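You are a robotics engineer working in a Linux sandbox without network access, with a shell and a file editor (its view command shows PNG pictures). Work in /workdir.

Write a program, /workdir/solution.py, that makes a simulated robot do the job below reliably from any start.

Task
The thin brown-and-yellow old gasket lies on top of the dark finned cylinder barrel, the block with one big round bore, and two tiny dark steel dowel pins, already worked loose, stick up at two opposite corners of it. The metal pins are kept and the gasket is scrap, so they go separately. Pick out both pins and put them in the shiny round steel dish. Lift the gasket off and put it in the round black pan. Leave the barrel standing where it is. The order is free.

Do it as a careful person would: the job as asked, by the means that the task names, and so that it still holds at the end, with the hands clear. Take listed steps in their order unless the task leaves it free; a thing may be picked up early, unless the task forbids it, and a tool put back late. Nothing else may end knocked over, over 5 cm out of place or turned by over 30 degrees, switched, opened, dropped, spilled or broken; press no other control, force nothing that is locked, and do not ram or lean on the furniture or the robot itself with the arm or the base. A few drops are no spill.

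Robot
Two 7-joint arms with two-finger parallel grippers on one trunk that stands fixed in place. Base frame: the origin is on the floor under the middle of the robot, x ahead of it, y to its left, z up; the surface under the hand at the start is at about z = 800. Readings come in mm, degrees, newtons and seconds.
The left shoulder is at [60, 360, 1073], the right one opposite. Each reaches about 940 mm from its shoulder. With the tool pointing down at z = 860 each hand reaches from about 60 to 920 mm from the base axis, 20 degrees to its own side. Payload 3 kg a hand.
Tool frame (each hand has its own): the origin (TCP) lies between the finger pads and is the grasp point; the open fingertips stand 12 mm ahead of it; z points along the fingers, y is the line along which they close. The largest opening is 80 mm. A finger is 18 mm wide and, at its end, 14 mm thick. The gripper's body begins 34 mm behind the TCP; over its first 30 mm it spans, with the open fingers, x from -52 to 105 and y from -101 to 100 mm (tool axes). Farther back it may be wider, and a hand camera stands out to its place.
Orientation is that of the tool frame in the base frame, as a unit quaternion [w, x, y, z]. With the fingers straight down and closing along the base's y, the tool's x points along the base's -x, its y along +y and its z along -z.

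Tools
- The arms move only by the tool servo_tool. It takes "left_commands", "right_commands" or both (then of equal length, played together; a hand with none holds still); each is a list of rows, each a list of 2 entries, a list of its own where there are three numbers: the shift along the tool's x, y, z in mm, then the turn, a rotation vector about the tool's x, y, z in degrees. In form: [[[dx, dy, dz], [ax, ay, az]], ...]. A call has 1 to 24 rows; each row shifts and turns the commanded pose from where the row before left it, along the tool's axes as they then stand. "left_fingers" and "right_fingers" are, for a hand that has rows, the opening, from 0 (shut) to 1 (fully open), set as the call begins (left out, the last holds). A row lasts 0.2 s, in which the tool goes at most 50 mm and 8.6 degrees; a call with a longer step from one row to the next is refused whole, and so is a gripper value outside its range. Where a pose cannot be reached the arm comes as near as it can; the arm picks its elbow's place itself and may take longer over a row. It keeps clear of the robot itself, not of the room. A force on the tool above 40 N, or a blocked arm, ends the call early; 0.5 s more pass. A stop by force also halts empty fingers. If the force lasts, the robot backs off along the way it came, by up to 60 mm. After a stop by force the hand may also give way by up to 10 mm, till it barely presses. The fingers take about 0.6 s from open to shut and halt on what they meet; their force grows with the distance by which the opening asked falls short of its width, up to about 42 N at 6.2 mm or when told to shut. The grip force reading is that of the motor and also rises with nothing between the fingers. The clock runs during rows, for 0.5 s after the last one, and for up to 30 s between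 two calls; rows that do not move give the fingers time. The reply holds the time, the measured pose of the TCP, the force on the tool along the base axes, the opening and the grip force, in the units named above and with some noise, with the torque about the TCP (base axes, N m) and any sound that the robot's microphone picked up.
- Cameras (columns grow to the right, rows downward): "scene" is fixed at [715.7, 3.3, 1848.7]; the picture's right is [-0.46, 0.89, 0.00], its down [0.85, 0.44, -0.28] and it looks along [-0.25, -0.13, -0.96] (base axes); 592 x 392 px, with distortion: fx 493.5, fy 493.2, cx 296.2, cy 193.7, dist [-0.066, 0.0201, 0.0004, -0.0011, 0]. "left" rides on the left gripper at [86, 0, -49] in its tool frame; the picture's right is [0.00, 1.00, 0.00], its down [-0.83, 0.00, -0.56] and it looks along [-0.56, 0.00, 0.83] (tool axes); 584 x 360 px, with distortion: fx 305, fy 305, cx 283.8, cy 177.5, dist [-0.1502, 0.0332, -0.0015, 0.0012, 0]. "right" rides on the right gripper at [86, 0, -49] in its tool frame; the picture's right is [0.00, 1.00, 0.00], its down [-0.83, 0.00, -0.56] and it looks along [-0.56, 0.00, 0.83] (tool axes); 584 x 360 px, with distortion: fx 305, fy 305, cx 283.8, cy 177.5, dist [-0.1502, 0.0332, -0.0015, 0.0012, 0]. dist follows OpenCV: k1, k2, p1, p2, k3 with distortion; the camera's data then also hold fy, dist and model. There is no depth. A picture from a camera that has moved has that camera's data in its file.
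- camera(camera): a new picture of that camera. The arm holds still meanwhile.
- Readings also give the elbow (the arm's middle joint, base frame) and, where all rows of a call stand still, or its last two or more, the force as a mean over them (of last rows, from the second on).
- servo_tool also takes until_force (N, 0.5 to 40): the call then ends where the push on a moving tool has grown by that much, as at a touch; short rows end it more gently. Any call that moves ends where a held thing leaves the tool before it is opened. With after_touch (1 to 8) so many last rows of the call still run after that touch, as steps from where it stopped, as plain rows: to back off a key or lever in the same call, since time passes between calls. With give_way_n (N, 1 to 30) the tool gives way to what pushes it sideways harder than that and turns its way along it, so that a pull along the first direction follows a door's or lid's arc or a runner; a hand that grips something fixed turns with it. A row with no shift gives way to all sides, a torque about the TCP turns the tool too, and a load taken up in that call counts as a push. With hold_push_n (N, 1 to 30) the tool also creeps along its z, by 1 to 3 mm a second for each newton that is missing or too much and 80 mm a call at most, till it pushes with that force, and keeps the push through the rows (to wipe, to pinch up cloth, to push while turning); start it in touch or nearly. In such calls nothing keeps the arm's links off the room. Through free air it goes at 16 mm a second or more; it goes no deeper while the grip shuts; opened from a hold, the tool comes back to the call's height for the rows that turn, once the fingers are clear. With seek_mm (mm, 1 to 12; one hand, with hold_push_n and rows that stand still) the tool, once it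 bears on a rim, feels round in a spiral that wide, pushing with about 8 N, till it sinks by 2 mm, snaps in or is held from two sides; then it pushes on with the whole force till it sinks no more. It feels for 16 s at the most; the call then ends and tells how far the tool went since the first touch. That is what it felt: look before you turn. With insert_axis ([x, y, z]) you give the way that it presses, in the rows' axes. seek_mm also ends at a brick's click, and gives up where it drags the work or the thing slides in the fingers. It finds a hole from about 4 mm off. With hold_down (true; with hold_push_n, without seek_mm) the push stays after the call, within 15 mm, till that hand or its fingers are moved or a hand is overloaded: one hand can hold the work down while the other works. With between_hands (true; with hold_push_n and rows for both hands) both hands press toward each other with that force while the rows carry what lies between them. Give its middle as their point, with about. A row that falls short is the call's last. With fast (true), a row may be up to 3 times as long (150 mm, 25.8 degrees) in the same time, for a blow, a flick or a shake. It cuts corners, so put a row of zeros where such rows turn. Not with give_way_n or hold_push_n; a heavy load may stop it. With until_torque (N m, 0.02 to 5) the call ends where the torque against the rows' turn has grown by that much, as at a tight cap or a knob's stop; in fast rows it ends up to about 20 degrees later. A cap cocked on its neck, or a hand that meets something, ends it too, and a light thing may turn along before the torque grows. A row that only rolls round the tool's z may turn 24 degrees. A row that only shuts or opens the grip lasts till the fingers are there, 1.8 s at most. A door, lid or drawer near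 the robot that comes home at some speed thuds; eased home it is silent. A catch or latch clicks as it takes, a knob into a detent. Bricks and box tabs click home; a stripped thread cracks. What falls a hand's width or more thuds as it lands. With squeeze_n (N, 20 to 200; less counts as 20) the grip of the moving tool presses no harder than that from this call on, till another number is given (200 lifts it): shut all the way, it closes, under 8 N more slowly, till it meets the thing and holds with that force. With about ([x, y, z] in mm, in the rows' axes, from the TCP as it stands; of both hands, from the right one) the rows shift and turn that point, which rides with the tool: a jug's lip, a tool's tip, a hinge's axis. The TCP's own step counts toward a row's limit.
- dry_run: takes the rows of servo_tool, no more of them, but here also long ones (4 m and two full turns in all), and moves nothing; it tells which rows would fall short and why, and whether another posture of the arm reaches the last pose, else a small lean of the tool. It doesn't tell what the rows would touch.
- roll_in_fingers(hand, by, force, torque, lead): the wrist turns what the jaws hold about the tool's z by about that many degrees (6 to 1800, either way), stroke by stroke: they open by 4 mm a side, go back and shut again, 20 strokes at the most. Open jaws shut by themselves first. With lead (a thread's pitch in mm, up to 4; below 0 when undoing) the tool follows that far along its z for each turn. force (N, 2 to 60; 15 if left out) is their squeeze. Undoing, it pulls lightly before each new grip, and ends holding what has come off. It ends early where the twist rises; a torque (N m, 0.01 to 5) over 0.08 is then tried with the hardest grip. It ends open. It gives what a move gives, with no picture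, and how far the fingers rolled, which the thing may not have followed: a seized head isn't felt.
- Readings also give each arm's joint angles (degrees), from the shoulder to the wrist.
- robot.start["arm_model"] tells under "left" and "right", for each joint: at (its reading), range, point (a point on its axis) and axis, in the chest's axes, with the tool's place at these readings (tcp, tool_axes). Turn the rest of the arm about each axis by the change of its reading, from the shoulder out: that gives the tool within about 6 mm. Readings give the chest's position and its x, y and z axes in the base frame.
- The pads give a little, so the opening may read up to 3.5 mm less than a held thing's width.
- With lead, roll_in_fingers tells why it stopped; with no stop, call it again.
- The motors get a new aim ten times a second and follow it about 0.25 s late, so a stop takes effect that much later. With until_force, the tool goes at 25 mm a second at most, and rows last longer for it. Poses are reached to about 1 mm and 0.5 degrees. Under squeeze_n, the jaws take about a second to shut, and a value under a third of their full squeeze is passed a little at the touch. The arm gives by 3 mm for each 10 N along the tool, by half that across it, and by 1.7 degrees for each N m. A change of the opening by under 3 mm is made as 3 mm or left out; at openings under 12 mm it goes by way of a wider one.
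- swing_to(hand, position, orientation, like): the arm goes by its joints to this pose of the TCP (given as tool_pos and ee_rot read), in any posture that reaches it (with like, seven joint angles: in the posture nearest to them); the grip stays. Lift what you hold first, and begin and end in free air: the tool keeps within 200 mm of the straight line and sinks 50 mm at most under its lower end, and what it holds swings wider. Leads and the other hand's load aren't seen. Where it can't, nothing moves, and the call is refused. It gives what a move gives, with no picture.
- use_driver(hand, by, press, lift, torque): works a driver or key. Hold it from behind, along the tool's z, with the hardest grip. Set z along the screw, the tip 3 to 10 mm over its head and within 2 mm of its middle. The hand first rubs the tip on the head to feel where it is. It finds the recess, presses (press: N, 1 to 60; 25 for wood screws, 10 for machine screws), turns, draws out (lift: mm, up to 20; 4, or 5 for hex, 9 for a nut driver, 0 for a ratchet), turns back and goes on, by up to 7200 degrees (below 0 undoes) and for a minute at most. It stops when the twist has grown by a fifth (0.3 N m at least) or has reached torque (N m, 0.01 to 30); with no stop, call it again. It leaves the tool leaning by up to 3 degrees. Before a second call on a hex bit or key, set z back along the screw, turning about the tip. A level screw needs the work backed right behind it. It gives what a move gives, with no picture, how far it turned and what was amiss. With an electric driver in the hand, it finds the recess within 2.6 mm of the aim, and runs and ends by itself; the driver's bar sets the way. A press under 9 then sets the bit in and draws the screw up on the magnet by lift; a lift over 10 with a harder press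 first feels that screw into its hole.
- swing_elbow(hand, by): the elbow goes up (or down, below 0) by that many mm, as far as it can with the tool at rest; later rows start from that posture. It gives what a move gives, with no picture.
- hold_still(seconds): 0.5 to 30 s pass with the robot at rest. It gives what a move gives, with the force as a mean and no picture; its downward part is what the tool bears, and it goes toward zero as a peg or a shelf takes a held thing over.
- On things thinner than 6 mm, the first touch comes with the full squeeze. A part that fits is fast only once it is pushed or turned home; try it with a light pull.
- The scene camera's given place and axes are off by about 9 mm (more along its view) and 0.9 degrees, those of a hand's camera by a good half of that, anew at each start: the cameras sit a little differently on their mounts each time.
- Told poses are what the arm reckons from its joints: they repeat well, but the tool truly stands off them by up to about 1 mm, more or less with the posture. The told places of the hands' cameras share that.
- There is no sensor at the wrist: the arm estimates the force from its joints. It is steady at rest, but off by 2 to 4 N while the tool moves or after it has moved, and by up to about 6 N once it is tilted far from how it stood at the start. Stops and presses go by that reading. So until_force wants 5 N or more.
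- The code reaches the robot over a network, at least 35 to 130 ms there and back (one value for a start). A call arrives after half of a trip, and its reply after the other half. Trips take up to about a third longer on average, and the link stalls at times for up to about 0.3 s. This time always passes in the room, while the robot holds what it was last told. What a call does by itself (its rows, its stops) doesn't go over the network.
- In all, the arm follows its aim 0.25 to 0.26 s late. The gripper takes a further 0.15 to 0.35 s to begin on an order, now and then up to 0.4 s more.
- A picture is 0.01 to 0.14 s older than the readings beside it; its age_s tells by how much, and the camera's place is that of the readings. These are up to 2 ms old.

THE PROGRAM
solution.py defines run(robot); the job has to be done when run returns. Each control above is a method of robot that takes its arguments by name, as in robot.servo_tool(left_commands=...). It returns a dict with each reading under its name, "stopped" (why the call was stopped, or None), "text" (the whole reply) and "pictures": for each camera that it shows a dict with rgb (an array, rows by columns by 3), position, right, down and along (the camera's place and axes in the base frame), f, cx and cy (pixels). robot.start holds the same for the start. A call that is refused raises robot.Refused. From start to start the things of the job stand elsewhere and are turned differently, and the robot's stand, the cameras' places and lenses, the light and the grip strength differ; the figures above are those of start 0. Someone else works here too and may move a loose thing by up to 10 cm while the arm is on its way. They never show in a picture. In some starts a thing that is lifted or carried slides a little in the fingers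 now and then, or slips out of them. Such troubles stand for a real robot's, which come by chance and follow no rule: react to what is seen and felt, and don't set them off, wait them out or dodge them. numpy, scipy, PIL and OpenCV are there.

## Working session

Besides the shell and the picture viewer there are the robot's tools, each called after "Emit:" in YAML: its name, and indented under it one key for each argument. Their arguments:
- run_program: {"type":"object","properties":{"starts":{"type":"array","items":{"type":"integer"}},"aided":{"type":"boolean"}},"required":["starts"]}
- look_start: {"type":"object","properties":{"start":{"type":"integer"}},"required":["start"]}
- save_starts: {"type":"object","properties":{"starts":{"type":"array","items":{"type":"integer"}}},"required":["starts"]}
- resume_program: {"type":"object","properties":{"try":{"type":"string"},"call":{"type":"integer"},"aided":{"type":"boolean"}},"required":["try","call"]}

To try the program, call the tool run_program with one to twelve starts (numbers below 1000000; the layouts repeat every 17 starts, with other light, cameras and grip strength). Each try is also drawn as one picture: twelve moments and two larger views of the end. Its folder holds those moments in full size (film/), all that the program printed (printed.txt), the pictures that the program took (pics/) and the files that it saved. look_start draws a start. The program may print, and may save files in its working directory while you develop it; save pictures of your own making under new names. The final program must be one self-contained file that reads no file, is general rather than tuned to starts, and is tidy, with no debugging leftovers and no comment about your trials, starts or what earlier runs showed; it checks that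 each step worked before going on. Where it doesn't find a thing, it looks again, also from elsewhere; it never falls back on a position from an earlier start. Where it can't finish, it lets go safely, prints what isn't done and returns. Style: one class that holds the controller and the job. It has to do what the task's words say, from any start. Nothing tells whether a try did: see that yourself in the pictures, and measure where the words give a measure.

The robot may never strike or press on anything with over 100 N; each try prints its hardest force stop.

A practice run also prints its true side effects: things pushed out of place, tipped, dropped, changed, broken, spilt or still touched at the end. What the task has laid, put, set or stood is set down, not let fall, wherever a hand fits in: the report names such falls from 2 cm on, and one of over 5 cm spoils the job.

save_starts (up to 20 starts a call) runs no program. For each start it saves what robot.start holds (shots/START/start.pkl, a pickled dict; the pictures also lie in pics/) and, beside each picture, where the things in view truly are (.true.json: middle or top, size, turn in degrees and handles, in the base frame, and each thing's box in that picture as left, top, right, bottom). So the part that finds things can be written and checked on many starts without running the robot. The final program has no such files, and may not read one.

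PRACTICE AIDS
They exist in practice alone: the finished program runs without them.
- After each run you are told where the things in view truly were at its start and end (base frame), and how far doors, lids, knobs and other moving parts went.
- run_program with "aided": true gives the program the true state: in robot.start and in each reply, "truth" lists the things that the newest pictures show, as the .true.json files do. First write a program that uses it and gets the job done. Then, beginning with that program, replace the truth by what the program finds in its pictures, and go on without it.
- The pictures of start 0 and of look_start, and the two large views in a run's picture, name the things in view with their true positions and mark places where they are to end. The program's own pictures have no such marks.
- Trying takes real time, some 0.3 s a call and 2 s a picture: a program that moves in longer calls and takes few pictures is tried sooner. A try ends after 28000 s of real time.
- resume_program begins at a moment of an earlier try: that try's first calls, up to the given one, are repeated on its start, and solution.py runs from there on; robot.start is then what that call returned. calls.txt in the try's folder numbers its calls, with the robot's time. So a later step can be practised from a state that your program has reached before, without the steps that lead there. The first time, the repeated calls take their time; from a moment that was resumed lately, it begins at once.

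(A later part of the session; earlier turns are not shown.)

Emit:
run_program:
  starts: [27,28,29,30,33,40,35,42]

```text
start 27: the program ran to its end; ended at 234 s after 178 calls; force stops 0; side effects: none; picture: runs/019_start27/film.png
truly, at the start (base frame, mm): dowel pin middle [645.0, -130.0, 896.0], turned -90.0 degrees; steel parts dish middle [747.0, -310.0, 821.0], turned 69.0 degrees; dowel pin middle [615.0, -70.0, 896.0], turned -90.0 degrees; old head gasket middle [645.0, -106.0, 889.0], turned -90.0 degrees; drain pan middle [494.0, 119.0, 826.0], turned -52.0 degrees; cylinder barrel middle [640.0, -102.0, 844.0], turned -90.0 degrees; air filter box middle [784.0, 388.0, 843.0], turned -90.0 degrees
truly, at the end (base frame, mm): dowel pin middle [721.0, -314.0, 821.0], turned -117.0 degrees; steel parts dish middle [747.0, -310.0, 821.0], turned 69.0 degrees; dowel pin middle [750.0, -310.0, 821.0], turned -117.0 degrees; old head gasket middle [497.0, 115.0, 805.0], turned -81.0 degrees; drain pan middle [494.0, 119.0, 826.0], turned -52.0 degrees
Both pins are in the dish.
The gasket is in the pan.

start 28: the program ran to its end; ended at 228 s after 183 calls; force stops 0; side effects: none; picture: runs/019_start28/film.png
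truly, at the start (base frame, mm): dowel pin middle [695.0, -30.0, 896.0], turned -90.0 degrees; steel parts dish middle [753.0, -289.0, 821.0], turned 167.0 degrees; dowel pin middle [665.0, 30.0, 896.0], turned -90.0 degrees; old head gasket middle [695.0, -6.0, 889.0], turned -90.0 degrees; drain pan middle [519.0, 220.0, 826.0], turned 129.0 degrees; cylinder barrel middle [690.0, -2.0, 844.0], turned -90.0 degrees; air filter box middle [834.0, 488.0, 843.0], turned -90.0 degrees; petrol bottle middle [932.0, 79.0, 843.0], turned 149.0 degrees
truly, at the end (base frame, mm): dowel pin middle [724.0, -290.0, 821.0], turned -115.0 degrees; steel parts dish middle [753.0, -289.0, 821.0], turned 167.0 degrees; dowel pin middle [754.0, -286.0, 821.0], turned -115.0 degrees; old head gasket middle [525.0, 214.0, 805.0], turned -70.0 degrees; drain pan middle [521.0, 219.0, 826.0], turned 129.0 degrees
Both pins are in the dish.
The gasket is in the pan.

start 29: the program ran to its end; ended at 247 s after 206 calls; force stops 0; side effects: none; picture: runs/019_start29/film.png
truly, at the start (base frame, mm): dowel pin middle [545.0, -30.0, 896.0], turned -90.0 degrees; steel parts dish middle [392.0, -216.0, 821.0], turned -64.0 degrees; dowel pin middle [515.0, 30.0, 896.0], turned -90.0 degrees; old head gasket middle [545.0, -6.0, 889.0], turned -90.0 degrees; drain pan middle [490.0, 198.0, 826.0], turned 140.0 degrees; cylinder barrel middle [540.0, -2.0, 844.0], turned -90.0 degrees; bottle cap middle [847.0, 188.0, 843.0], turned 149.0 degrees; petrol bottle middle [782.0, 79.0, 843.0], turned 149.0 degrees; air filter box middle [684.0, 488.0, 843.0], turned -90.0 degrees; pliers middle [870.0, 370.0, 808.0], turned 38.0 degrees
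truly, at the end (base frame, mm): dowel pin middle [367.0, -227.0, 821.0], turned -98.0 degrees; steel parts dish middle [392.0, -216.0, 821.0], turned -64.0 degrees; dowel pin middle [392.0, -213.0, 821.0], turned -97.0 degrees; old head gasket middle [494.0, 192.0, 805.0], turned -74.0 degrees; drain pan middle [492.0, 197.0, 826.0], turned 139.0 degrees; air filter box middle [684.0, 488.0, 843.0], turned -90.0 degrees
Both pins are in the dish.
The gasket is in the pan.

start 30: the program ran to its end; ended at 311 s after 245 calls; force stops 0; side effects: none; picture: runs/019_start30/film.png
truly, at the start (base frame, mm): dowel pin middle [545.0, 20.0, 896.0], turned -90.0 degrees; steel parts dish middle [492.0, -384.0, 821.0], turned -131.0 degrees; dowel pin middle [515.0, 80.0, 896.0], turned -90.0 degrees; old head gasket middle [545.0, 44.0, 889.0], turned -90.0 degrees; drain pan middle [395.0, 318.0, 826.0], turned -150.0 degrees; cylinder barrel middle [540.0, 48.0, 844.0], turned -90.0 degrees; petrol bottle middle [782.0, 129.0, 843.0], turned 149.0 degrees; bottle cap middle [847.0, 238.0, 843.0], turned 149.0 degrees; air filter box middle [684.0, 538.0, 843.0], turned -90.0 degrees; pliers middle [870.0, 420.0, 808.0], turned 38.0 degrees
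truly, at the end (base frame, mm): dowel pin middle [438.0, -375.0, 821.0], turned -136.0 degrees; steel parts dish middle [492.0, -384.0, 821.0], turned -131.0 degrees; dowel pin middle [464.0, -383.0, 821.0], turned -122.0 degrees; old head gasket middle [399.0, 316.0, 805.0], turned -57.0 degrees; drain pan middle [396.0, 320.0, 826.0], turned -151.0 degrees; air filter box middle [684.0, 538.0, 843.0], turned -90.0 degrees; pressure plate middle [634.0, 645.0, 812.0], turned -90.0 degrees
Both pins are in the dish.
The gasket is in the pan.

start 33: the program ran to its end; ended at 280 s after 221 calls; force stops 0; side effects: none; picture: runs/019_start33/film.png
truly, at the start (base frame, mm): dowel pin middle [645.0, 20.0, 896.0], turned -90.0 degrees; steel parts dish middle [453.0, -293.0, 821.0], turned 65.0 degrees; dowel pin middle [615.0, 80.0, 896.0], turned -90.0 degrees; old head gasket middle [645.0, 44.0, 889.0], turned -90.0 degrees; drain pan middle [524.0, 442.0, 826.0], turned -13.0 degrees; cylinder barrel middle [640.0, 48.0, 844.0], turned -90.0 degrees
truly, at the end (base frame, mm): dowel pin middle [424.0, -295.0, 821.0], turned -111.0 degrees; steel parts dish middle [453.0, -293.0, 821.0], turned 65.0 degrees; dowel pin middle [456.0, -292.0, 821.0], turned -110.0 degrees; old head gasket middle [528.0, 440.0, 805.0], turned -43.0 degrees; drain pan middle [524.0, 442.0, 826.0], turned -13.0 degrees
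Both pins are in the dish.
The gasket is in the pan.

start 40: the program ran to its end; ended at 251 s after 206 calls; force stops 0; side effects: none; picture: runs/019_start40/film.png
truly, at the start (base frame, mm): dowel pin middle [695.0, -30.0, 896.0], turned -90.0 degrees; steel parts dish middle [867.0, -371.0, 821.0], turned 102.0 degrees; dowel pin middle [665.0, 30.0, 896.0], turned -90.0 degrees; old head gasket middle [695.0, -6.0, 889.0], turned -90.0 degrees; drain pan middle [489.0, 176.0, 826.0], turned 70.0 degrees; cylinder barrel middle [690.0, -2.0, 844.0], turned -90.0 degrees; petrol bottle middle [932.0, 79.0, 843.0], turned 149.0 degrees
truly, at the end (base frame, mm): dowel pin middle [842.0, -371.0, 821.0], turned -121.0 degrees; steel parts dish middle [867.0, -371.0, 821.0], turned 102.0 degrees; dowel pin middle [870.0, -370.0, 821.0], turned -122.0 degrees; old head gasket middle [493.0, 172.0, 805.0], turned -74.0 degrees; drain pan middle [490.0, 178.0, 826.0], turned 70.0 degrees
Both pins are in the dish.
The gasket is in the pan.

start 35: the program ran to its end; ended at 1923 s after 1685 calls; force stops 0; side effects: none; picture: runs/019_start35/film.png
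truly, at the start (base frame, mm): dowel pin middle [595.0, -80.0, 896.0], turned -90.0 degrees; steel parts dish middle [496.0, -413.0, 821.0], turned -150.0 degrees; dowel pin middle [565.0, -20.0, 896.0], turned -90.0 degrees; old head gasket middle [595.0, -56.0, 889.0], turned -90.0 degrees; drain pan middle [466.0, 173.0, 826.0], turned 120.0 degrees; cylinder barrel middle [590.0, -52.0, 844.0], turned -90.0 degrees; petrol bottle middle [832.0, 29.0, 843.0], turned 149.0 degrees
truly, at the end (base frame, mm): dowel pin middle [467.0, -411.0, 821.0], turned -152.0 degrees; steel parts dish middle [496.0, -413.0, 821.0], turned -150.0 degrees; dowel pin middle [520.0, -1.0, 804.0], turned -178.0 degrees; old head gasket middle [469.0, 167.0, 805.0], turned -77.0 degrees; drain pan middle [466.0, 173.0, 826.0], turned 120.0 degrees; air filter box middle [734.0, 438.0, 843.0], turned -90.0 degrees; pressure plate middle [684.0, 545.0, 812.0], turned -90.0 degrees
Not done: not both pins are in the dish (a pin is not to be found).
The gasket is in the pan.

start 42: the program ran to its end; ended at 270 s after 204 calls; force stops 0; side effects: none; picture: runs/019_start42/film.png
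truly, at the start (base frame, mm): dowel pin middle [595.0, -30.0, 896.0], turned -90.0 degrees; steel parts dish middle [671.0, -324.0, 821.0], turned 79.0 degrees; dowel pin middle [565.0, 30.0, 896.0], turned -90.0 degrees; old head gasket middle [595.0, -6.0, 889.0], turned -90.0 degrees; drain pan middle [502.0, 372.0, 826.0], turned -73.0 degrees; cylinder barrel middle [590.0, -2.0, 844.0], turned -90.0 degrees; petrol bottle middle [832.0, 79.0, 843.0], turned 149.0 degrees
truly, at the end (base frame, mm): dowel pin middle [642.0, -325.0, 821.0], turned -118.0 degrees; steel parts dish middle [671.0, -324.0, 821.0], turned 79.0 degrees; dowel pin middle [672.0, -323.0, 821.0], turned -118.0 degrees; old head gasket middle [504.0, 369.0, 805.0], turned -53.0 degrees; drain pan middle [502.0, 372.0, 826.0], turned -73.0 degrees; air filter box middle [734.0, 488.0, 843.0], turned -90.0 degrees
Both pins are in the dish.
The gasket is in the pan.
```

```bash
cd /workdir; ls; wc -l src/*.py; cat dev/sum.sh; dev/sum.sh 019_start35 | head -80
```

```text
dev
pics
runs
shots
solution.py
src
start0
   56 src/a_head.py
  183 src/b_motion.py
  181 src/c_vision.py
   71 src/c_w_pins.py
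  103 src/d_look.py
  192 src/e_pins.py
  198 src/f_gasket.py
  984 total
#!/bin/bash
for d in "$@"; do echo == $d; cut -c1-230 /workdir/runs/$d/log.txt | grep "left the\|> stray_pin\|< stray\|pick_pin False\|place_pin False\|pinch_gasket False\|^ *!\|follow.*False\|vessel_stays False\|see_vessel False\|see_gasket False\|line_up False\|swing False" | grep -v "changed by\|on the tool ch\|15.00 -> False"; done
== 019_start35
      follow right ([498.0, -412.2, 870.0],z[0.0, -0.0, -1.0]) 14.00 -> False | t90.1 p[499.7, 52.0, 871.2] F[1.1, -1.2, 1.1] w0.8  the held thing left the tool;  q[29, 25, 14, 116, -10, 39, 28]
  < place_pin False
    > stray_pin right [499.7, 52.0, 871.2] 3
    < stray_pin (1.13,[519.2, 0.5, 800.0],90)
  < pick_pin False
    > stray_pin right [499.7, 52.0, 871.2] 3
    < stray_pin (1.19,[519.7, 0.0, 800.0],90)
  < pick_pin False
    > stray_pin right [499.7, 52.0, 871.2] 3
    < stray_pin None
    > stray_pin right [499.7, 52.0, 871.2] 0
    < stray_pin None
    > stray_pin right [499.7, 52.0, 871.2] 2
    < stray_pin None
    > stray_pin right [669.7, 52.0, 871.2] 4
    < stray_pin None
    > stray_pin right [619.9, 172.2, 871.2] 6
    < stray_pin None
    > stray_pin right [499.7, 222.0, 871.2] 0
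    < stray_pin None
    > stray_pin right [379.5, 172.2, 871.2] 2
    < stray_pin None
    > stray_pin right [329.7, 52.0, 871.2] 4
    < stray_pin None
    > stray_pin right [379.5, -68.2, 871.2] 6
    < stray_pin None
    > stray_pin right [499.7, -118.0, 871.2] 0
    < stray_pin None
    > stray_pin right [619.9, -68.2, 871.2] 2
    < stray_pin None
  < pick_pin False
    > stray_pin right [499.7, 52.0, 871.2] 3
    < stray_pin None
    > stray_pin right [499.7, 52.0, 871.2] 0
    < stray_pin None
    > stray_pin right [499.7, 52.0, 871.2] 2
    < stray_pin None
    > stray_pin right [669.7, 52.0, 871.2] 4
    < stray_pin None
    > stray_pin right [619.9, 172.2, 871.2] 6
    < stray_pin None
    > stray_pin right [499.7, 222.0, 871.2] 0
    < stray_pin None
    > stray_pin right [379.5, 172.2, 871.2] 2
    < stray_pin None
    > stray_pin right [329.7, 52.0, 871.2] 4
    < stray_pin None
    > stray_pin right [379.5, -68.2, 871.2] 6
    < stray_pin None
    > stray_pin right [499.7, -118.0, 871.2] 0
    < stray_pin None
    > stray_pin right [619.9, -68.2, 871.2] 2
    < stray_pin None
  < pick_pin False
    > stray_pin right [499.7, 52.0, 871.2] 3
    < stray_pin None
    > stray_pin right [499.7, 52.0, 871.2] 0
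    < stray_pin None
    > stray_pin right [499.7, 52.0, 871.2] 2
    < stray_pin None
    > stray_pin right [669.7, 52.0, 871.2] 4
    < stray_pin None
    > stray_pin right [619.9, 172.2, 871.2] 6
    < stray_pin None
    > stray_pin right [499.7, 222.0, 871.2] 0
    < stray_pin None
    > stray_pin right [379.5, 172.2, 871.2] 2
    < stray_pin None
    > stray_pin right [329.7, 52.0, 871.2] 4
    < stray_pin None
    > stray_pin right [379.5, -68.2, 871.2] 6
    < stray_pin None
    > stray_pin right [499.7, -118.0, 871.2] 0
    < stray_pin None
    > stray_pin right [619.9, -68.2, 871.2] 2
    < stray_pin None
  < pick_pin False
    > stray_pin right [499.7, 52.0, 871.2] 3
    < stray_pin None
```

```bash
cd /workdir; cat src/a_head.py src/b_motion.py
```

```text
"""Takes two dowel pins and a gasket off a cylinder barrel: pins to the steel dish, gasket to the black pan.

Lengths are in mm and angles in degrees, in the base frame unless said otherwise. The gasket's own
frame has its origin in the middle of the bore and its first axis toward the chain tunnel; a pose of
the gasket is (x, y, z of its upper face, turn).
"""
from itertools import islice

import cv2
import numpy as np
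from scipy.ndimage import gaussian_filter1d, maximum_filter
from scipy.optimize import least_squares
from scipy.signal import fftconvolve
from scipy.spatial.transform import Rotation

TABLE = 800.0
BARREL_HEIGHT = 88.0
BARREL_BOX = ((-45.5, -56.0), (59.5, 52.0))
PIN_RADIUS, PIN_LENGTH = 4.0, 14.0
# Radius of the rim, its height, radius of the floor, its height.
VESSELS = {"dish": (74.5, 41.0, 63.0, 14.0), "pan": (74.5, 53.0, 60.0, 4.0)}

# The gasket's silver ring and its yellow beads: round ones as (u, v, radius), the others as lines.
RING_RADIUS = 26.4
ROUND_BEADS = ((24, 26.5, 5.2), (24, -26.5, 5.2), (-24, 26.5, 5.2), (-24, -26.5, 5.2), (22, -41.1, 7))
LINE_BEADS = (
    ((13, -45.6), (10.3, -41.3), (8.4, -35.7), (1.6, -31.8), (-9.5, -31.4), (-18.4, -32.3), (-25, -34.7),
     (-30, -34.2), (-33, -31.7), (-35, -27.4), (-34.8, -23.3), (-33.2, -18.4), (-30.9, -15.2), (-29.4, -6.4),
     (-29.3, 6.5), (-30.2, 14.5), (-33.5, 20.7), (-34.5, 26.6), (-33.7, 30.4), (-30.5, 33.6), (-25.2, 34),
     (-14.5, 31.6), (1.5, 31.2), (10.4, 32.2), (27.4, 38.1), (37.4, 39.1), (49.4, 39)),
    ((57.3, 14.4), (58.5, 9.6), (62.6, 6.7), (64.1, 4), (64.4, -0.9), (62.6, -4.4), (59, -7.7), (57.2, -13)),
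    ((50, -36), (38.3, -36.1), (34.5, -34.7), (33.1, -32), (33, 31.1), (34, 33.9), (36.6, 35.6), (50, 36)),
)
GASKET_MIDDLE, GASKET_RADIUS = np.array([11.5, -1.5]), 57.0

# Sides that the gasket can be slid over, as the direction in its frame and the places to take it by there.
GASKET_SIDES = ((180, ((-26, 25), (-26, -25))), (90, ((40, 30),)), (-90, ((22, -39),)), (0, ((55, 0),)))

SIDE = {"left": 1, "right": -1}
SHOULDER = np.array([60.0, 360.0, 1073.0])
PARKED = np.array([420.0, 470.0, 1150.0])
CAMERA_AT, CAMERA_ALONG = np.array([86.0, 0.0, -49.0]), np.array([-0.5623, 0.0, 0.8269])
FINGER_TIP, FULL_OPENING, PIN_OPENING, GASKET_OPENING = 12.7, 80.0, 26.0, 30.0
BODY_BOXES = (((-32, -101, -100), (32, 101, -34)), ((-52, -48, -75), (105, 48, -34)))
# Joint angles that tell the arm's postures apart: one for pointing down, three for pointing ahead.
DOWN_POSTURE = [0, -20, 0, 125, 0, 70, 0]
AHEAD_POSTURES = ([45, 20, -10, 125, -120, 35, 55], [-53, -67, 106, 160, -6, -25, 0], [-20, 20, 10, 125, 120, 35, -130])
TRAVEL_HEIGHT, SWING_HEIGHT = TABLE + 115, TABLE + 280

# Where to look for things, as (x, y, distance), and from which sides to look closely, as (inward yaw, pitch).
SURVEY = ((700, -40, 400), (680, -330, 460), (560, 250, 380), (450, -300, 360), (500, -10, 320), (700, 80, 320),
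          (480, 420, 360), (720, -140, 300), (740, 400, 400), (620, -560, 380), (400, 150, 320))
VIEWS = ((-50, 22), (0, 0), (80, 0), (35, 15), (-40, 0), (40, -15), (0, -20), (-40, -20))

UP = np.array([0.0, 0.0, 1.0])
STILL = [[0, 0, 0], [0, 0, 0]]


class GasketJob:
    """Moves the arms, reads the pictures and does the job. A step that cannot be done raises RuntimeError."""

    def __init__(self, robot):
        self.robot, self.now = robot, robot.start
        self.mount = {hand: np.zeros(6) for hand in SIDE}
        self.marks, self.normals, self.on_ring = self.gasket_marks()
        self.body = np.vstack([self.box_points(*box) for box in BODY_BOXES])
        self.barrel = None  # the pose of the gasket where it belongs on the barrel
        self.gasket = None
        self.vessels = {}
        self.standing = []  # feet of the pins that stand on the barrel
        self.in_dish = []  # places of the pins in the dish, from its middle
        self.lost_at = []  # places where a pin left the fingers and has not been found yet
        self.missed = []  # places where the fingers found no pin

    # ------------------------------------------------------------------ poses: (position, axes as columns)

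    @staticmethod
    def level(heading):
        return np.array([np.cos(np.radians(heading)), np.sin(np.radians(heading)), 0.0])

    @staticmethod
    def pointing_down(yaw, pitch=0.0):
        """With no yaw the camera is on the robot's side; pitch lifts it and turns the fingers under it."""
        return Rotation.from_euler("ZY", [yaw, 180 + pitch], degrees=True).as_matrix()

    def pointing_ahead(self, hand, heading, slope):
        """One finger above the other, sloping down along the heading, with the camera on the outer side."""
        along = np.cos(np.radians(slope)) * self.level(heading) - np.sin(np.radians(slope)) * UP
        across = SIDE[hand] * self.level(heading + 90)
        return np.column_stack([across, np.cross(along, across), along])

    @staticmethod
    def yaws(hand, yaw, period):
        """The yaws a period apart that the wrist can take, the easiest first."""
        strain = lambda angle: abs(angle + 35 * SIDE[hand])
        return sorted((angle for angle in yaw + np.arange(-360, 361, period) if strain(angle) <= 100), key=strain)

    @staticmethod
    def bearing(hand, point):
        """The heading from the hand's shoulder to a point."""
        return np.degrees(np.arctan2(point[1] - SIDE[hand] * SHOULDER[1], point[0] - SHOULDER[0]))

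    def pose(self, hand):
        return (np.array(self.now[f"{hand}_tool_pos"], float),
                Rotation.from_quat(np.roll(self.now[f"{hand}_ee_rot"], -1)).as_matrix())

    # ------------------------------------------------------------------ room for the hand

    @staticmethod
    def box_points(low, high):
        edges = [np.linspace(a, b, int((b - a) / 9) + 2) for a, b in zip(low, high)]
        points = np.stack(np.meshgrid(*edges), -1).reshape(-1, 3)
        return points[np.any((points == low) | (points == high), 1)]

    def finger_points(self, opening):
        finger = self.box_points((-9, opening / 2, -34), (9, opening / 2 + 14, FINGER_TIP))
        return np.vstack([finger, finger * (1, -1, 1)])

    def over_barrel(self, points, margin):
        uv = self.to_gasket(self.barrel, points)
        return np.all((uv > np.array(BARREL_BOX[0]) - margin) & (uv < np.array(BARREL_BOX[1]) + margin), -1)

    def relief(self, points, margin=0.0):
        """The height of the highest known thing within the margin of each point."""
        distance = lambda middle: np.linalg.norm(points[..., :2] - middle[:2], axis=-1)
        height = np.full(points.shape[:-1], TABLE)
        for name, middle in self.vessels.items():
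            rim, rim_height, floor, floor_height = VESSELS[name]
            inside = TABLE + np.interp(distance(middle) + margin, (floor, rim - 3), (floor_height, rim_height))
            height = np.where(distance(middle) < rim + 2 + margin, inside, height)
        if self.barrel is not None:
            height = np.where(self.over_barrel(points, margin), self.barrel[2], height)
        for foot in self.standing:
            height = np.where(distance(foot) < PIN_RADIUS + margin, foot[2] + PIN_LENGTH, height)
        return height

    def gap(self, pose, tool_points, margin=5.0):
        """The least height of these points of the hand over the known things."""
        points = pose[0] + tool_points @ pose[1].T
        return np.min(points[:, 2] - self.relief(points, margin))

    def has_room(self, pose, opening):
        """Whether the body is clear at this pose, and the fingers at most touch what is under them."""
        return self.gap(pose, self.body) > 4 and self.gap(pose, self.finger_points(opening), 3.0) > -4

    # ------------------------------------------------------------------ moving

    def rows(self, hand, poses, step, turn):
        """Rows that lead straight from the hand's present pose through these poses."""
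        rows, (position, axes) = [], self.pose(hand)
        for end, end_axes in poses:
            rotation = Rotation.from_matrix(axes.T @ end_axes).as_rotvec(degrees=True)
            count = int(np.ceil(max(np.linalg.norm(end - position) / step, np.linalg.norm(rotation) / turn, 0.01)))
            for index in range(count):
                turned = axes @ Rotation.from_rotvec(rotation * index / count, degrees=True).as_matrix()
                rows.append([((end - position) @ turned / count).tolist(), (rotation / count).tolist()])
            position, axes = end, end_axes
        return rows

    def reaches(self, hand, poses):
        reply = self.robot.dry_run(**{f"{hand}_commands": self.rows(hand, poses, 4000, 360)})
        return "every row is in reach" in reply["text"]

    def play(self, hand, rows, opening=None, **options):
        """Plays rows until they end or the robot stops them. True if they all ran."""
        if opening is not None:
            options[f"{hand}_fingers"] = opening / FULL_OPENING
        for first in range(0, len(rows), 24):
            self.now = self.robot.servo_tool(**{f"{hand}_commands": rows[first:first + 24]}, **options)
            if self.now["stopped"]:
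                return False
        return True

    def follow(self, hand, poses, step=40.0, opening=None, **options):
        """Moves through the poses. True if the hand arrived at the last one."""
        ran = self.play(hand, self.rows(hand, poses, step, 8.0), opening, **options)
        position, axes = self.pose(hand)
        askew = np.degrees(Rotation.from_matrix(axes.T @ poses[-1][1]).magnitude())
        return ran and np.linalg.norm(position - poses[-1][0]) < 5 and askew < 3

    def shift(self, hand, by, step=15.0):
        position, axes = self.pose(hand)
        return self.follow(hand, [(position + by, axes)], step)

    def grip(self, hand, opening):
        self.play(hand, [STILL] * 4, opening, squeeze_n=20)

    def way_over(self, hand, pose):
        """Poses that lead to this one with the whole hand above everything on the table in between."""
        position, axes = self.pose(hand)
        rotation = Rotation.from_matrix(axes.T @ pose[1]).as_rotvec()
        hull, poses = np.vstack([self.body, self.finger_points(FULL_OPENING)]), []
        for share in np.linspace(0, 1, 4):
            point, turned = position + share * (pose[0] - position), axes @ Rotation.from_rotvec(share * rotation).as_matrix()
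            poses.append((np.append(point[:2], max(point[2], TRAVEL_HEIGHT - np.min(hull @ turned[2]))), turned))
        return poses + [pose]

    def travel(self, hand, pose, opening=None):
        """Goes to a pose over the things on the table. False, without moving, where it is out of reach."""
        way = self.way_over(hand, pose)
        return self.reaches(hand, way) and self.follow(hand, way, opening=opening)

    def swing(self, hand, pose, posture):
        """Rises, and goes by the joints to a pose high over the table. True if the arm could."""
        self.shift(hand, UP * max(SWING_HEIGHT - self.pose(hand)[0][2], 0), 30.0)
        try:
            self.now = self.robot.swing_to(hand=hand, position=pose[0].tolist(), like=posture,
                                           orientation=np.roll(Rotation.from_matrix(pose[1]).as_quat(), 1).tolist())
        except self.robot.Refused:
            return False
        return not self.now["stopped"]

    def park(self, hand):
        pose = (PARKED * (1, SIDE[hand], 1), self.pointing_down(-20 * SIDE[hand]))
        position, axes = self.pose(hand)
        if np.linalg.norm(position - pose[0]) < 20:
            return
        wrist_is_down = abs(self.now[f"{hand}_joint angles"][4]) < 60 and axes[2, 2] < -0.85
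        if not (wrist_is_down and self.travel(hand, pose) or self.swing(hand, pose, DOWN_POSTURE)):
            raise RuntimeError(f"the {hand} hand cannot get out of the way")

    def work_with(self, hand):
        self.park("left" if hand == "right" else "right")

    def lower(self, hand, position, past=0.0):
        """Lowers the hand to a position, or so far past it, and eases off where it touches on the way.

        Gives whether it touched, and how far above the position it came to rest.
        """
        axes = self.pose(hand)[1]
        for _ in range(2):
            if self.follow(hand, [(position + 5 * UP, axes)], 5.0, until_force=6):
                self.follow(hand, [(position - past * UP, axes)], 1.5, until_force=5)
            touched, height = bool(self.now["stopped"]), self.pose(hand)[0][2] - position[2]
            if touched:
                self.shift(hand, 2.5 * UP)
            if height < 6:
                break
        return touched, height
```

```bash
cd /workdir; cat src/c_vision.py src/c_w_pins.py
```

```text
    # ------------------------------------------------------------------ pictures

    @staticmethod
    def prepare(picture, camera):
        """Adds a picture's grey and yellow channels and its camera's nominal axes."""
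        rgb = picture["rgb"].astype(np.float32)
        left, _, right = np.linalg.svd(np.array([picture["right"], picture["down"], picture["along"]]).T)
        balanced = rgb * (rgb.mean() / rgb.mean((0, 1)))
        return dict(picture, camera=camera, axes=left @ right, grey=rgb.mean(2),
                    yellow=balanced[..., :2].mean(2) - balanced[..., 2])

    def camera_pose(self, picture, mount=None):
        mount = self.mount[picture["camera"]] if mount is None else mount
        axes = picture["axes"]
        return picture["position"] + axes @ mount[:3], axes @ Rotation.from_rotvec(mount[3:], degrees=True).as_matrix()

    def project(self, picture, points):
        """The pixels of points, and which of them the picture shows clear of the fingers."""
        origin, axes = self.camera_pose(picture)
        local = (points - origin) @ axes
        depth = np.maximum(local[..., 2], 1.0)
        x, y = local[..., 0] / depth, local[..., 1] / depth
        k1, k2, p1, p2, k3 = picture["dist"]
        r2 = np.minimum(x * x + y * y, 4.0)
        gain = 1 + r2 * (k1 + r2 * (k2 + r2 * k3))
        column = picture["f"] * (x * gain + 2 * p1 * x * y + p2 * (r2 + 2 * x * x)) + picture["cx"]
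        row = picture["fy"] * (y * gain + p1 * (r2 + 2 * y * y) + 2 * p2 * x * y) + picture["cy"]
        rows, columns = picture["grey"].shape
        shown = (r2 < 2.5) & (column > 1) & (column < columns - 2) & (row > 1) & (row < rows - 2)
        if picture["camera"] != "scene":
            shown &= y < 0.29
        return column.astype(np.float32), row.astype(np.float32), shown

    def sample(self, picture, channel, points):
        """A channel's values at a two-dimensional array of points, and which of them are shown."""
        column, row, shown = self.project(picture, points)
        return cv2.remap(picture[channel], column, row, cv2.INTER_LINEAR, borderMode=cv2.BORDER_REPLICATE), shown

    @staticmethod
    def grid(middle, z, half, step):
        """A level square of points; rows run along x and columns along y."""
        offsets = step * np.arange(-round(half / step), round(half / step) + 1)
        x, y = np.meshgrid(middle[0] + offsets, middle[1] + offsets, indexing="ij")
        return np.stack([x, y, np.full_like(x, z)], -1)

    @staticmethod
    def edge_field(grey, shown, blur=1.0, floor=0.02):
        """Each pixel's edge as a complex number: twice its direction, and up to 1 for its clearness."""
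        smooth = np.log(cv2.GaussianBlur(grey, (0, 0), blur) + 15)
        along_x, along_y = np.gradient(smooth)
        return (along_x + 1j * along_y) ** 2 / (along_x ** 2 + along_y ** 2 + floor ** 2) * shown

    @staticmethod
    def peaks(score, spacing, least, count):
        """The indices of the highest local maxima, the best first."""
        found = np.argwhere((score == maximum_filter(score, spacing)) & (score > least))
        return sorted(map(tuple, found), key=lambda index: -score[index])[:count]

    def circle_support(self, picture, middle, z, half, step, radius):
        """For each point of a grid, how well the picture's edges bear out a level circle round it."""
        pad = step * round(radius / step + 4)
        grey, shown = self.sample(picture, "grey", self.grid(middle, z, step * round(half / step) + pad, step))
        offsets = self.grid((0, 0), 0, pad, step) @ (1, 1j, 0)
        ring = np.exp(-0.5 * ((np.abs(offsets) - radius) / (1.3 * step)) ** 2)
        ring /= ring.sum()
        support = fftconvolve(self.edge_field(grey, shown), ring * np.exp(-2j * np.angle(offsets)), "valid").real
        return support / np.maximum(fftconvolve(shown.astype(float), ring, "valid"), 0.6)

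    # ------------------------------------------------------------------ finding the gasket

    def bore_hints(self, picture, middle, half):
        """Places at the barrel's height, off the known vessels, that show a ring round something dark."""
        square = (middle, TABLE + BARREL_HEIGHT, half, 2.0)
        points = self.grid(*square)
        grey, shown = self.sample(picture, "grey", points)
        dark = cv2.blur((shown & (grey < 0.35 * np.median(grey[shown]))).astype(np.float32), (15, 15))
        score = self.circle_support(picture, *square, RING_RADIUS) * dark * (self.relief(points, 25.0) == TABLE)
        return [points[index] for index in self.peaks(score, 31, 0.42, 2)]

    @staticmethod
    def gasket_marks():
        """Points along the ring and the beads, their normals, and which of them are the ring's."""
        points, normals = [], []
        for u, v, radius in ((0, 0, RING_RADIUS),) + ROUND_BEADS:
            angles = np.linspace(0, 2 * np.pi, int(2.5 * radius), endpoint=False)
            normals.append(np.column_stack([np.cos(angles), np.sin(angles)]))
            points.append((u, v) + radius * normals[-1])
        for line in LINE_BEADS:
            for start, end in zip(np.array(line[:-1]), np.array(line[1:])):
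                length = np.linalg.norm(end - start)
                count = max(1, round(length / 2.5))
                points.append(start + np.outer((np.arange(count) + 0.5) / count, end - start))
                normals.append(np.tile([end[1] - start[1], start[0] - end[0]], (count, 1)) / length)
        return np.vstack(points), np.vstack(normals), np.arange(sum(map(len, points))) < len(points[0])

    @staticmethod
    def from_gasket(pose, uv):
        uv = np.asarray(uv, float)
        cos, sin = np.cos(np.radians(pose[3])), np.sin(np.radians(pose[3]))
        u, v = uv[..., 0], uv[..., 1]
        return np.stack([pose[0] + cos * u - sin * v, pose[1] + sin * u + cos * v, pose[2] + 0 * u], -1)

    @staticmethod
    def to_gasket(pose, points):
        cos, sin = np.cos(np.radians(pose[3])), np.sin(np.radians(pose[3]))
        return (np.asarray(points)[..., :2] - pose[:2]) @ np.array([[cos, -sin], [sin, cos]])

    def trace_gasket(self, picture, pose, reach):
        """Seeks each mark across its line. Gives the marks found, their rays and their offsets."""
        offsets = np.arange(-reach - 3, reach + 3.01, 0.1)
        across = self.from_gasket(pose, self.marks[:, None] + offsets[:, None] * self.normals[:, None])
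        yellow, shown = self.sample(picture, "yellow", across)
        grey, _ = self.sample(picture, "grey", across)
        ridges = np.where(self.on_ring[:, None], -gaussian_filter1d(grey, 11, order=2) * 11 ** 2,
                          -gaussian_filter1d(yellow, 6, order=2) * 6 ** 2)[:, 30:-30]
        best, strength = ridges.argmax(1), ridges.max(1)
        usual = np.where(self.on_ring, np.median(strength[self.on_ring]), np.median(strength[~self.on_ring]))
        found = np.flatnonzero(shown.all(1) & (best > 0) & (best < ridges.shape[1] - 1) & (strength > 0.4 * usual))
        origin, axes = self.camera_pose(picture)
        return found, (across[found, best[found] + 30] - origin) @ axes, offsets[best[found] + 30]

    def misfit(self, picture, trace, pose, mount=None):
        """How far the traced rays pass beside the marks of a gasket at this pose."""
        found, rays, _ = trace
        origin, axes = self.camera_pose(picture, mount)
        rays = rays @ axes.T
        hits = origin + rays * ((pose[2] - origin[2]) / rays[:, 2:])
        return ((self.to_gasket(pose, hits) - self.marks[found]) * self.normals[found]).sum(1)

    def fit_gasket(self, picture, pose, z, slack):
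        """Refines a rough pose. Gives it, the share of the marks that fit, and their trace."""
        for reach in (2.5, 1.5, 1.5):
            trace = self.trace_gasket(picture, pose, reach)
            if len(trace[0]) < 40:
                return pose, 0.0, trace
            misfit = lambda p: self.misfit(picture, trace, p)
            pose = least_squares(lambda p: np.append(misfit(p), 0.3 * (p[2] - z) / (slack + 0.01)), pose,
                                 loss="soft_l1", f_scale=0.3).x
        return pose, np.sum(np.abs(misfit(pose)) < 0.6) / len(self.marks), trace

    def find_gasket(self, picture, middle, z, half, slack=0.0):
        """The best fit of a gasket that lies level within slack of the height z: (pose, share, trace)."""
        best = (None, 0.0, None)
        origin, _ = self.camera_pose(picture)
        turns = np.arange(-180, 180, 2.0)
        beads = np.array([self.from_gasket((0, 0, 0, turn), self.marks[~self.on_ring]) for turn in turns])
        ridges = dict(picture, yellow=np.clip(picture["yellow"] - cv2.GaussianBlur(picture["yellow"], (0, 0), 3), -4, 4))
        square = (middle, z, half, 1.0)
        for index in self.peaks(self.circle_support(picture, *square, RING_RADIUS), 9, 0.15, 4):
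            circle = self.grid(*square)[index]
            centres = [circle + shift + rise * (origin - circle) / (origin[2] - z)
                       for shift in self.grid((0, 0), 0, 1.5, 1.5).reshape(-1, 3)
                       for rise in np.unique(slack * np.linspace(-1, 1, 7))]
            scores = np.array([np.mean(np.prod(self.sample(ridges, "yellow", centre + beads), 0), 1) for centre in centres])
            centre, turn = np.unravel_index(scores.argmax(), scores.shape)
            best = max(best, self.fit_gasket(picture, np.append(centres[centre], turns[turn]), z, slack), key=lambda fit: fit[1])
            if best[1] > 0.65:
                break
        return best

    def calibrate(self, pictures, fits):
        """Corrects one camera's mount by its several views of the gasket, and gives the gasket's pose.

        Each view may be off by itself, as the arm's reckoning is. Also gives the worst view's share of
        fitting marks, which is low where the gasket moved between the views.
        """
        camera, traces = pictures[0]["camera"], [fit[2] for fit in fits]
        spread = np.concatenate([[3.5, 3.5, 7, 0.35, 0.35, 0.35], np.tile([0.4, 0.4, 0.4, 0.1], len(fits))])
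        guess = np.concatenate([fits[0][0], self.mount[camera], np.zeros(4 * len(fits))])

        def errors(p):
            misfits = np.concatenate([self.misfit(picture, trace, p[:4] + own, p[4:10])
                                      for picture, trace, own in zip(pictures, traces, p[10:].reshape(-1, 4))])
            return np.append(2 * misfits / (1 + (misfits / 0.3) ** 2) ** 0.35, p[4:] / spread)

        for _ in range(2):
            guess = least_squares(errors, guess).x
            self.mount[camera] = guess[4:10]
            traces = [self.trace_gasket(picture, guess[:4], 2.0) for picture in pictures]
        return guess[:4], min(np.sum(np.abs(trace[2]) < 1.2) / len(self.marks) for trace in traces)

    # ------------------------------------------------------------------ finding vessels and pins

    def find_vessel(self, picture, name, middle, half):
        """The middle of the dish's or the pan's rim, or None: rim and floor show, with light or dark between."""
        rim, height, floor, floor_height = VESSELS[name]
        support = (self.circle_support(picture, middle, TABLE + height, half, 2.0, rim)
                   + self.circle_support(picture, middle, TABLE + floor_height, half, 2.0, floor))
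        spokes = np.array([self.level(heading) for heading in range(0, 360, 5)])
        for index in self.peaks(support, 61, 0.85 if name == "dish" else 1.1, 4):
            centre = self.grid(middle, TABLE + height, half, 2.0)[index]
            inside, inside_shown = self.sample(picture, "grey", centre + np.arange(5, 71, 3.0)[:, None, None] * spokes)
            outside, outside_shown = self.sample(picture, "grey", centre + np.arange(85, 125, 4.0)[:, None, None] * spokes)
            if inside_shown.mean() > 0.2 and outside_shown.mean() > 0.1:
                lightness = np.median(inside[inside_shown]) / np.median(outside[outside_shown])
                if lightness > 0.75 if name == "dish" else lightness < 0.55:
                    return centre
        return None

    def sample_in_sight(self, picture, points):
        """The grey values at a grid of points, and which of them show past the barrel and the vessels."""
        grey, shown = self.sample(picture, "grey", points)
        origin, _ = self.camera_pose(picture)
        coarse = points[::4, ::4, None]
        rays = coarse + (origin - coarse) * np.arange(0, BARREL_HEIGHT, 5)[:, None] / (origin[2] - coarse[..., 2:])
        clear = np.all(self.relief(rays, 4.0) < rays[..., 2], -1)
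        return grey, shown & np.kron(clear, np.ones((4, 4), bool))[:len(points), :len(points)]

    def standing_scores(self, picture, points, step):
        """How much each point looks like a pin's upper end: a dark hole in a ring that is lighter all round."""
        grey, shown = self.sample_in_sight(picture, points)
        grey = np.log(grey + 10)
        hole = cv2.GaussianBlur(grey, (0, 0), 1.2 / step)
        ring = cv2.GaussianBlur(cv2.dilate(grey, np.ones((3, 3))), (0, 0), 0.5 / step)
        shifts = np.round(3.5 / step * np.exp(2j * np.pi * np.arange(12) / 12))
        rises = np.sort([np.roll(ring, (int(shift.real), int(shift.imag)), (0, 1)) for shift in shifts], 0) - hole
        return np.where(shown, np.arcsinh(rises[1] / 0.25), np.nan)

    def lying_scores(self, picture, points, step, turns):
        """For each turn, how much each point looks like a lying pin: stripes that stop at two ends."""
        grey, shown = self.sample_in_sight(picture, points)
        field = self.edge_field(grey, shown, 1.0, 0.03)
        offsets = self.grid((0, 0), 0, 16, step)
        scores = []
        for turn in turns:
            along, across = np.abs(self.to_gasket(np.array([0, 0, 0, turn]), offsets)).transpose(2, 0, 1)
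            lengthwise = -(field * np.exp(-2j * np.radians(turn))).real
            body, ends = (along < 6) & (across < 4.5), (np.abs(along - 7) < 1.1) & (across < 3)
            beyond, beside = (np.abs(along - 12) < 3) & (across < 4.5), (along < 6) & (np.abs(across - 8) < 2)
            mean = lambda image, zone: cv2.filter2D(image.astype(np.float32), -1, zone / zone.sum())
            scores.append(mean(lengthwise, body) - 0.5 * mean(lengthwise, ends)
                          - 0.6 * mean(np.maximum(lengthwise, 0), beyond) - 0.4 * mean(np.maximum(lengthwise, 0), beside))
        return np.where(shown, np.array(scores) / 0.35, np.nan)

    def find_pins(self, pictures, middle, z, half):
        """Pins on a surface at the height z, as (score, foot, turn): the turn is None where one stands.

        A score of 1 is a clear pin. It counts the mean and the worst of the views that show the place.
        """
        def agreed(scores):
            scores = np.ma.masked_invalid(scores)
            enough = scores.count(0) >= min(2, len(pictures))
            return np.where(enough, ((scores.mean(0) + scores.min(0)) / 2).filled(0), 0)

        step, turns = 0.5, np.arange(0, 180, 15)
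        feet = self.grid(middle, z, half + 16, step)
        standing = agreed([self.standing_scores(picture, feet + PIN_LENGTH * UP, step) for picture in pictures])
        lying = agreed([self.lying_scores(picture, feet + PIN_RADIUS * UP, step, turns) for picture in pictures])
        score = np.maximum(standing, lying.max(0)) * (np.abs(feet - feet.mean((0, 1))).max(2) <= half)
        return [(score[index], feet[index], None if standing[index] >= score[index] else turns[lying[(slice(None),) + index].argmax()])
                for index in self.peaks(score, int(17 / step), 0.3, 8)]
```

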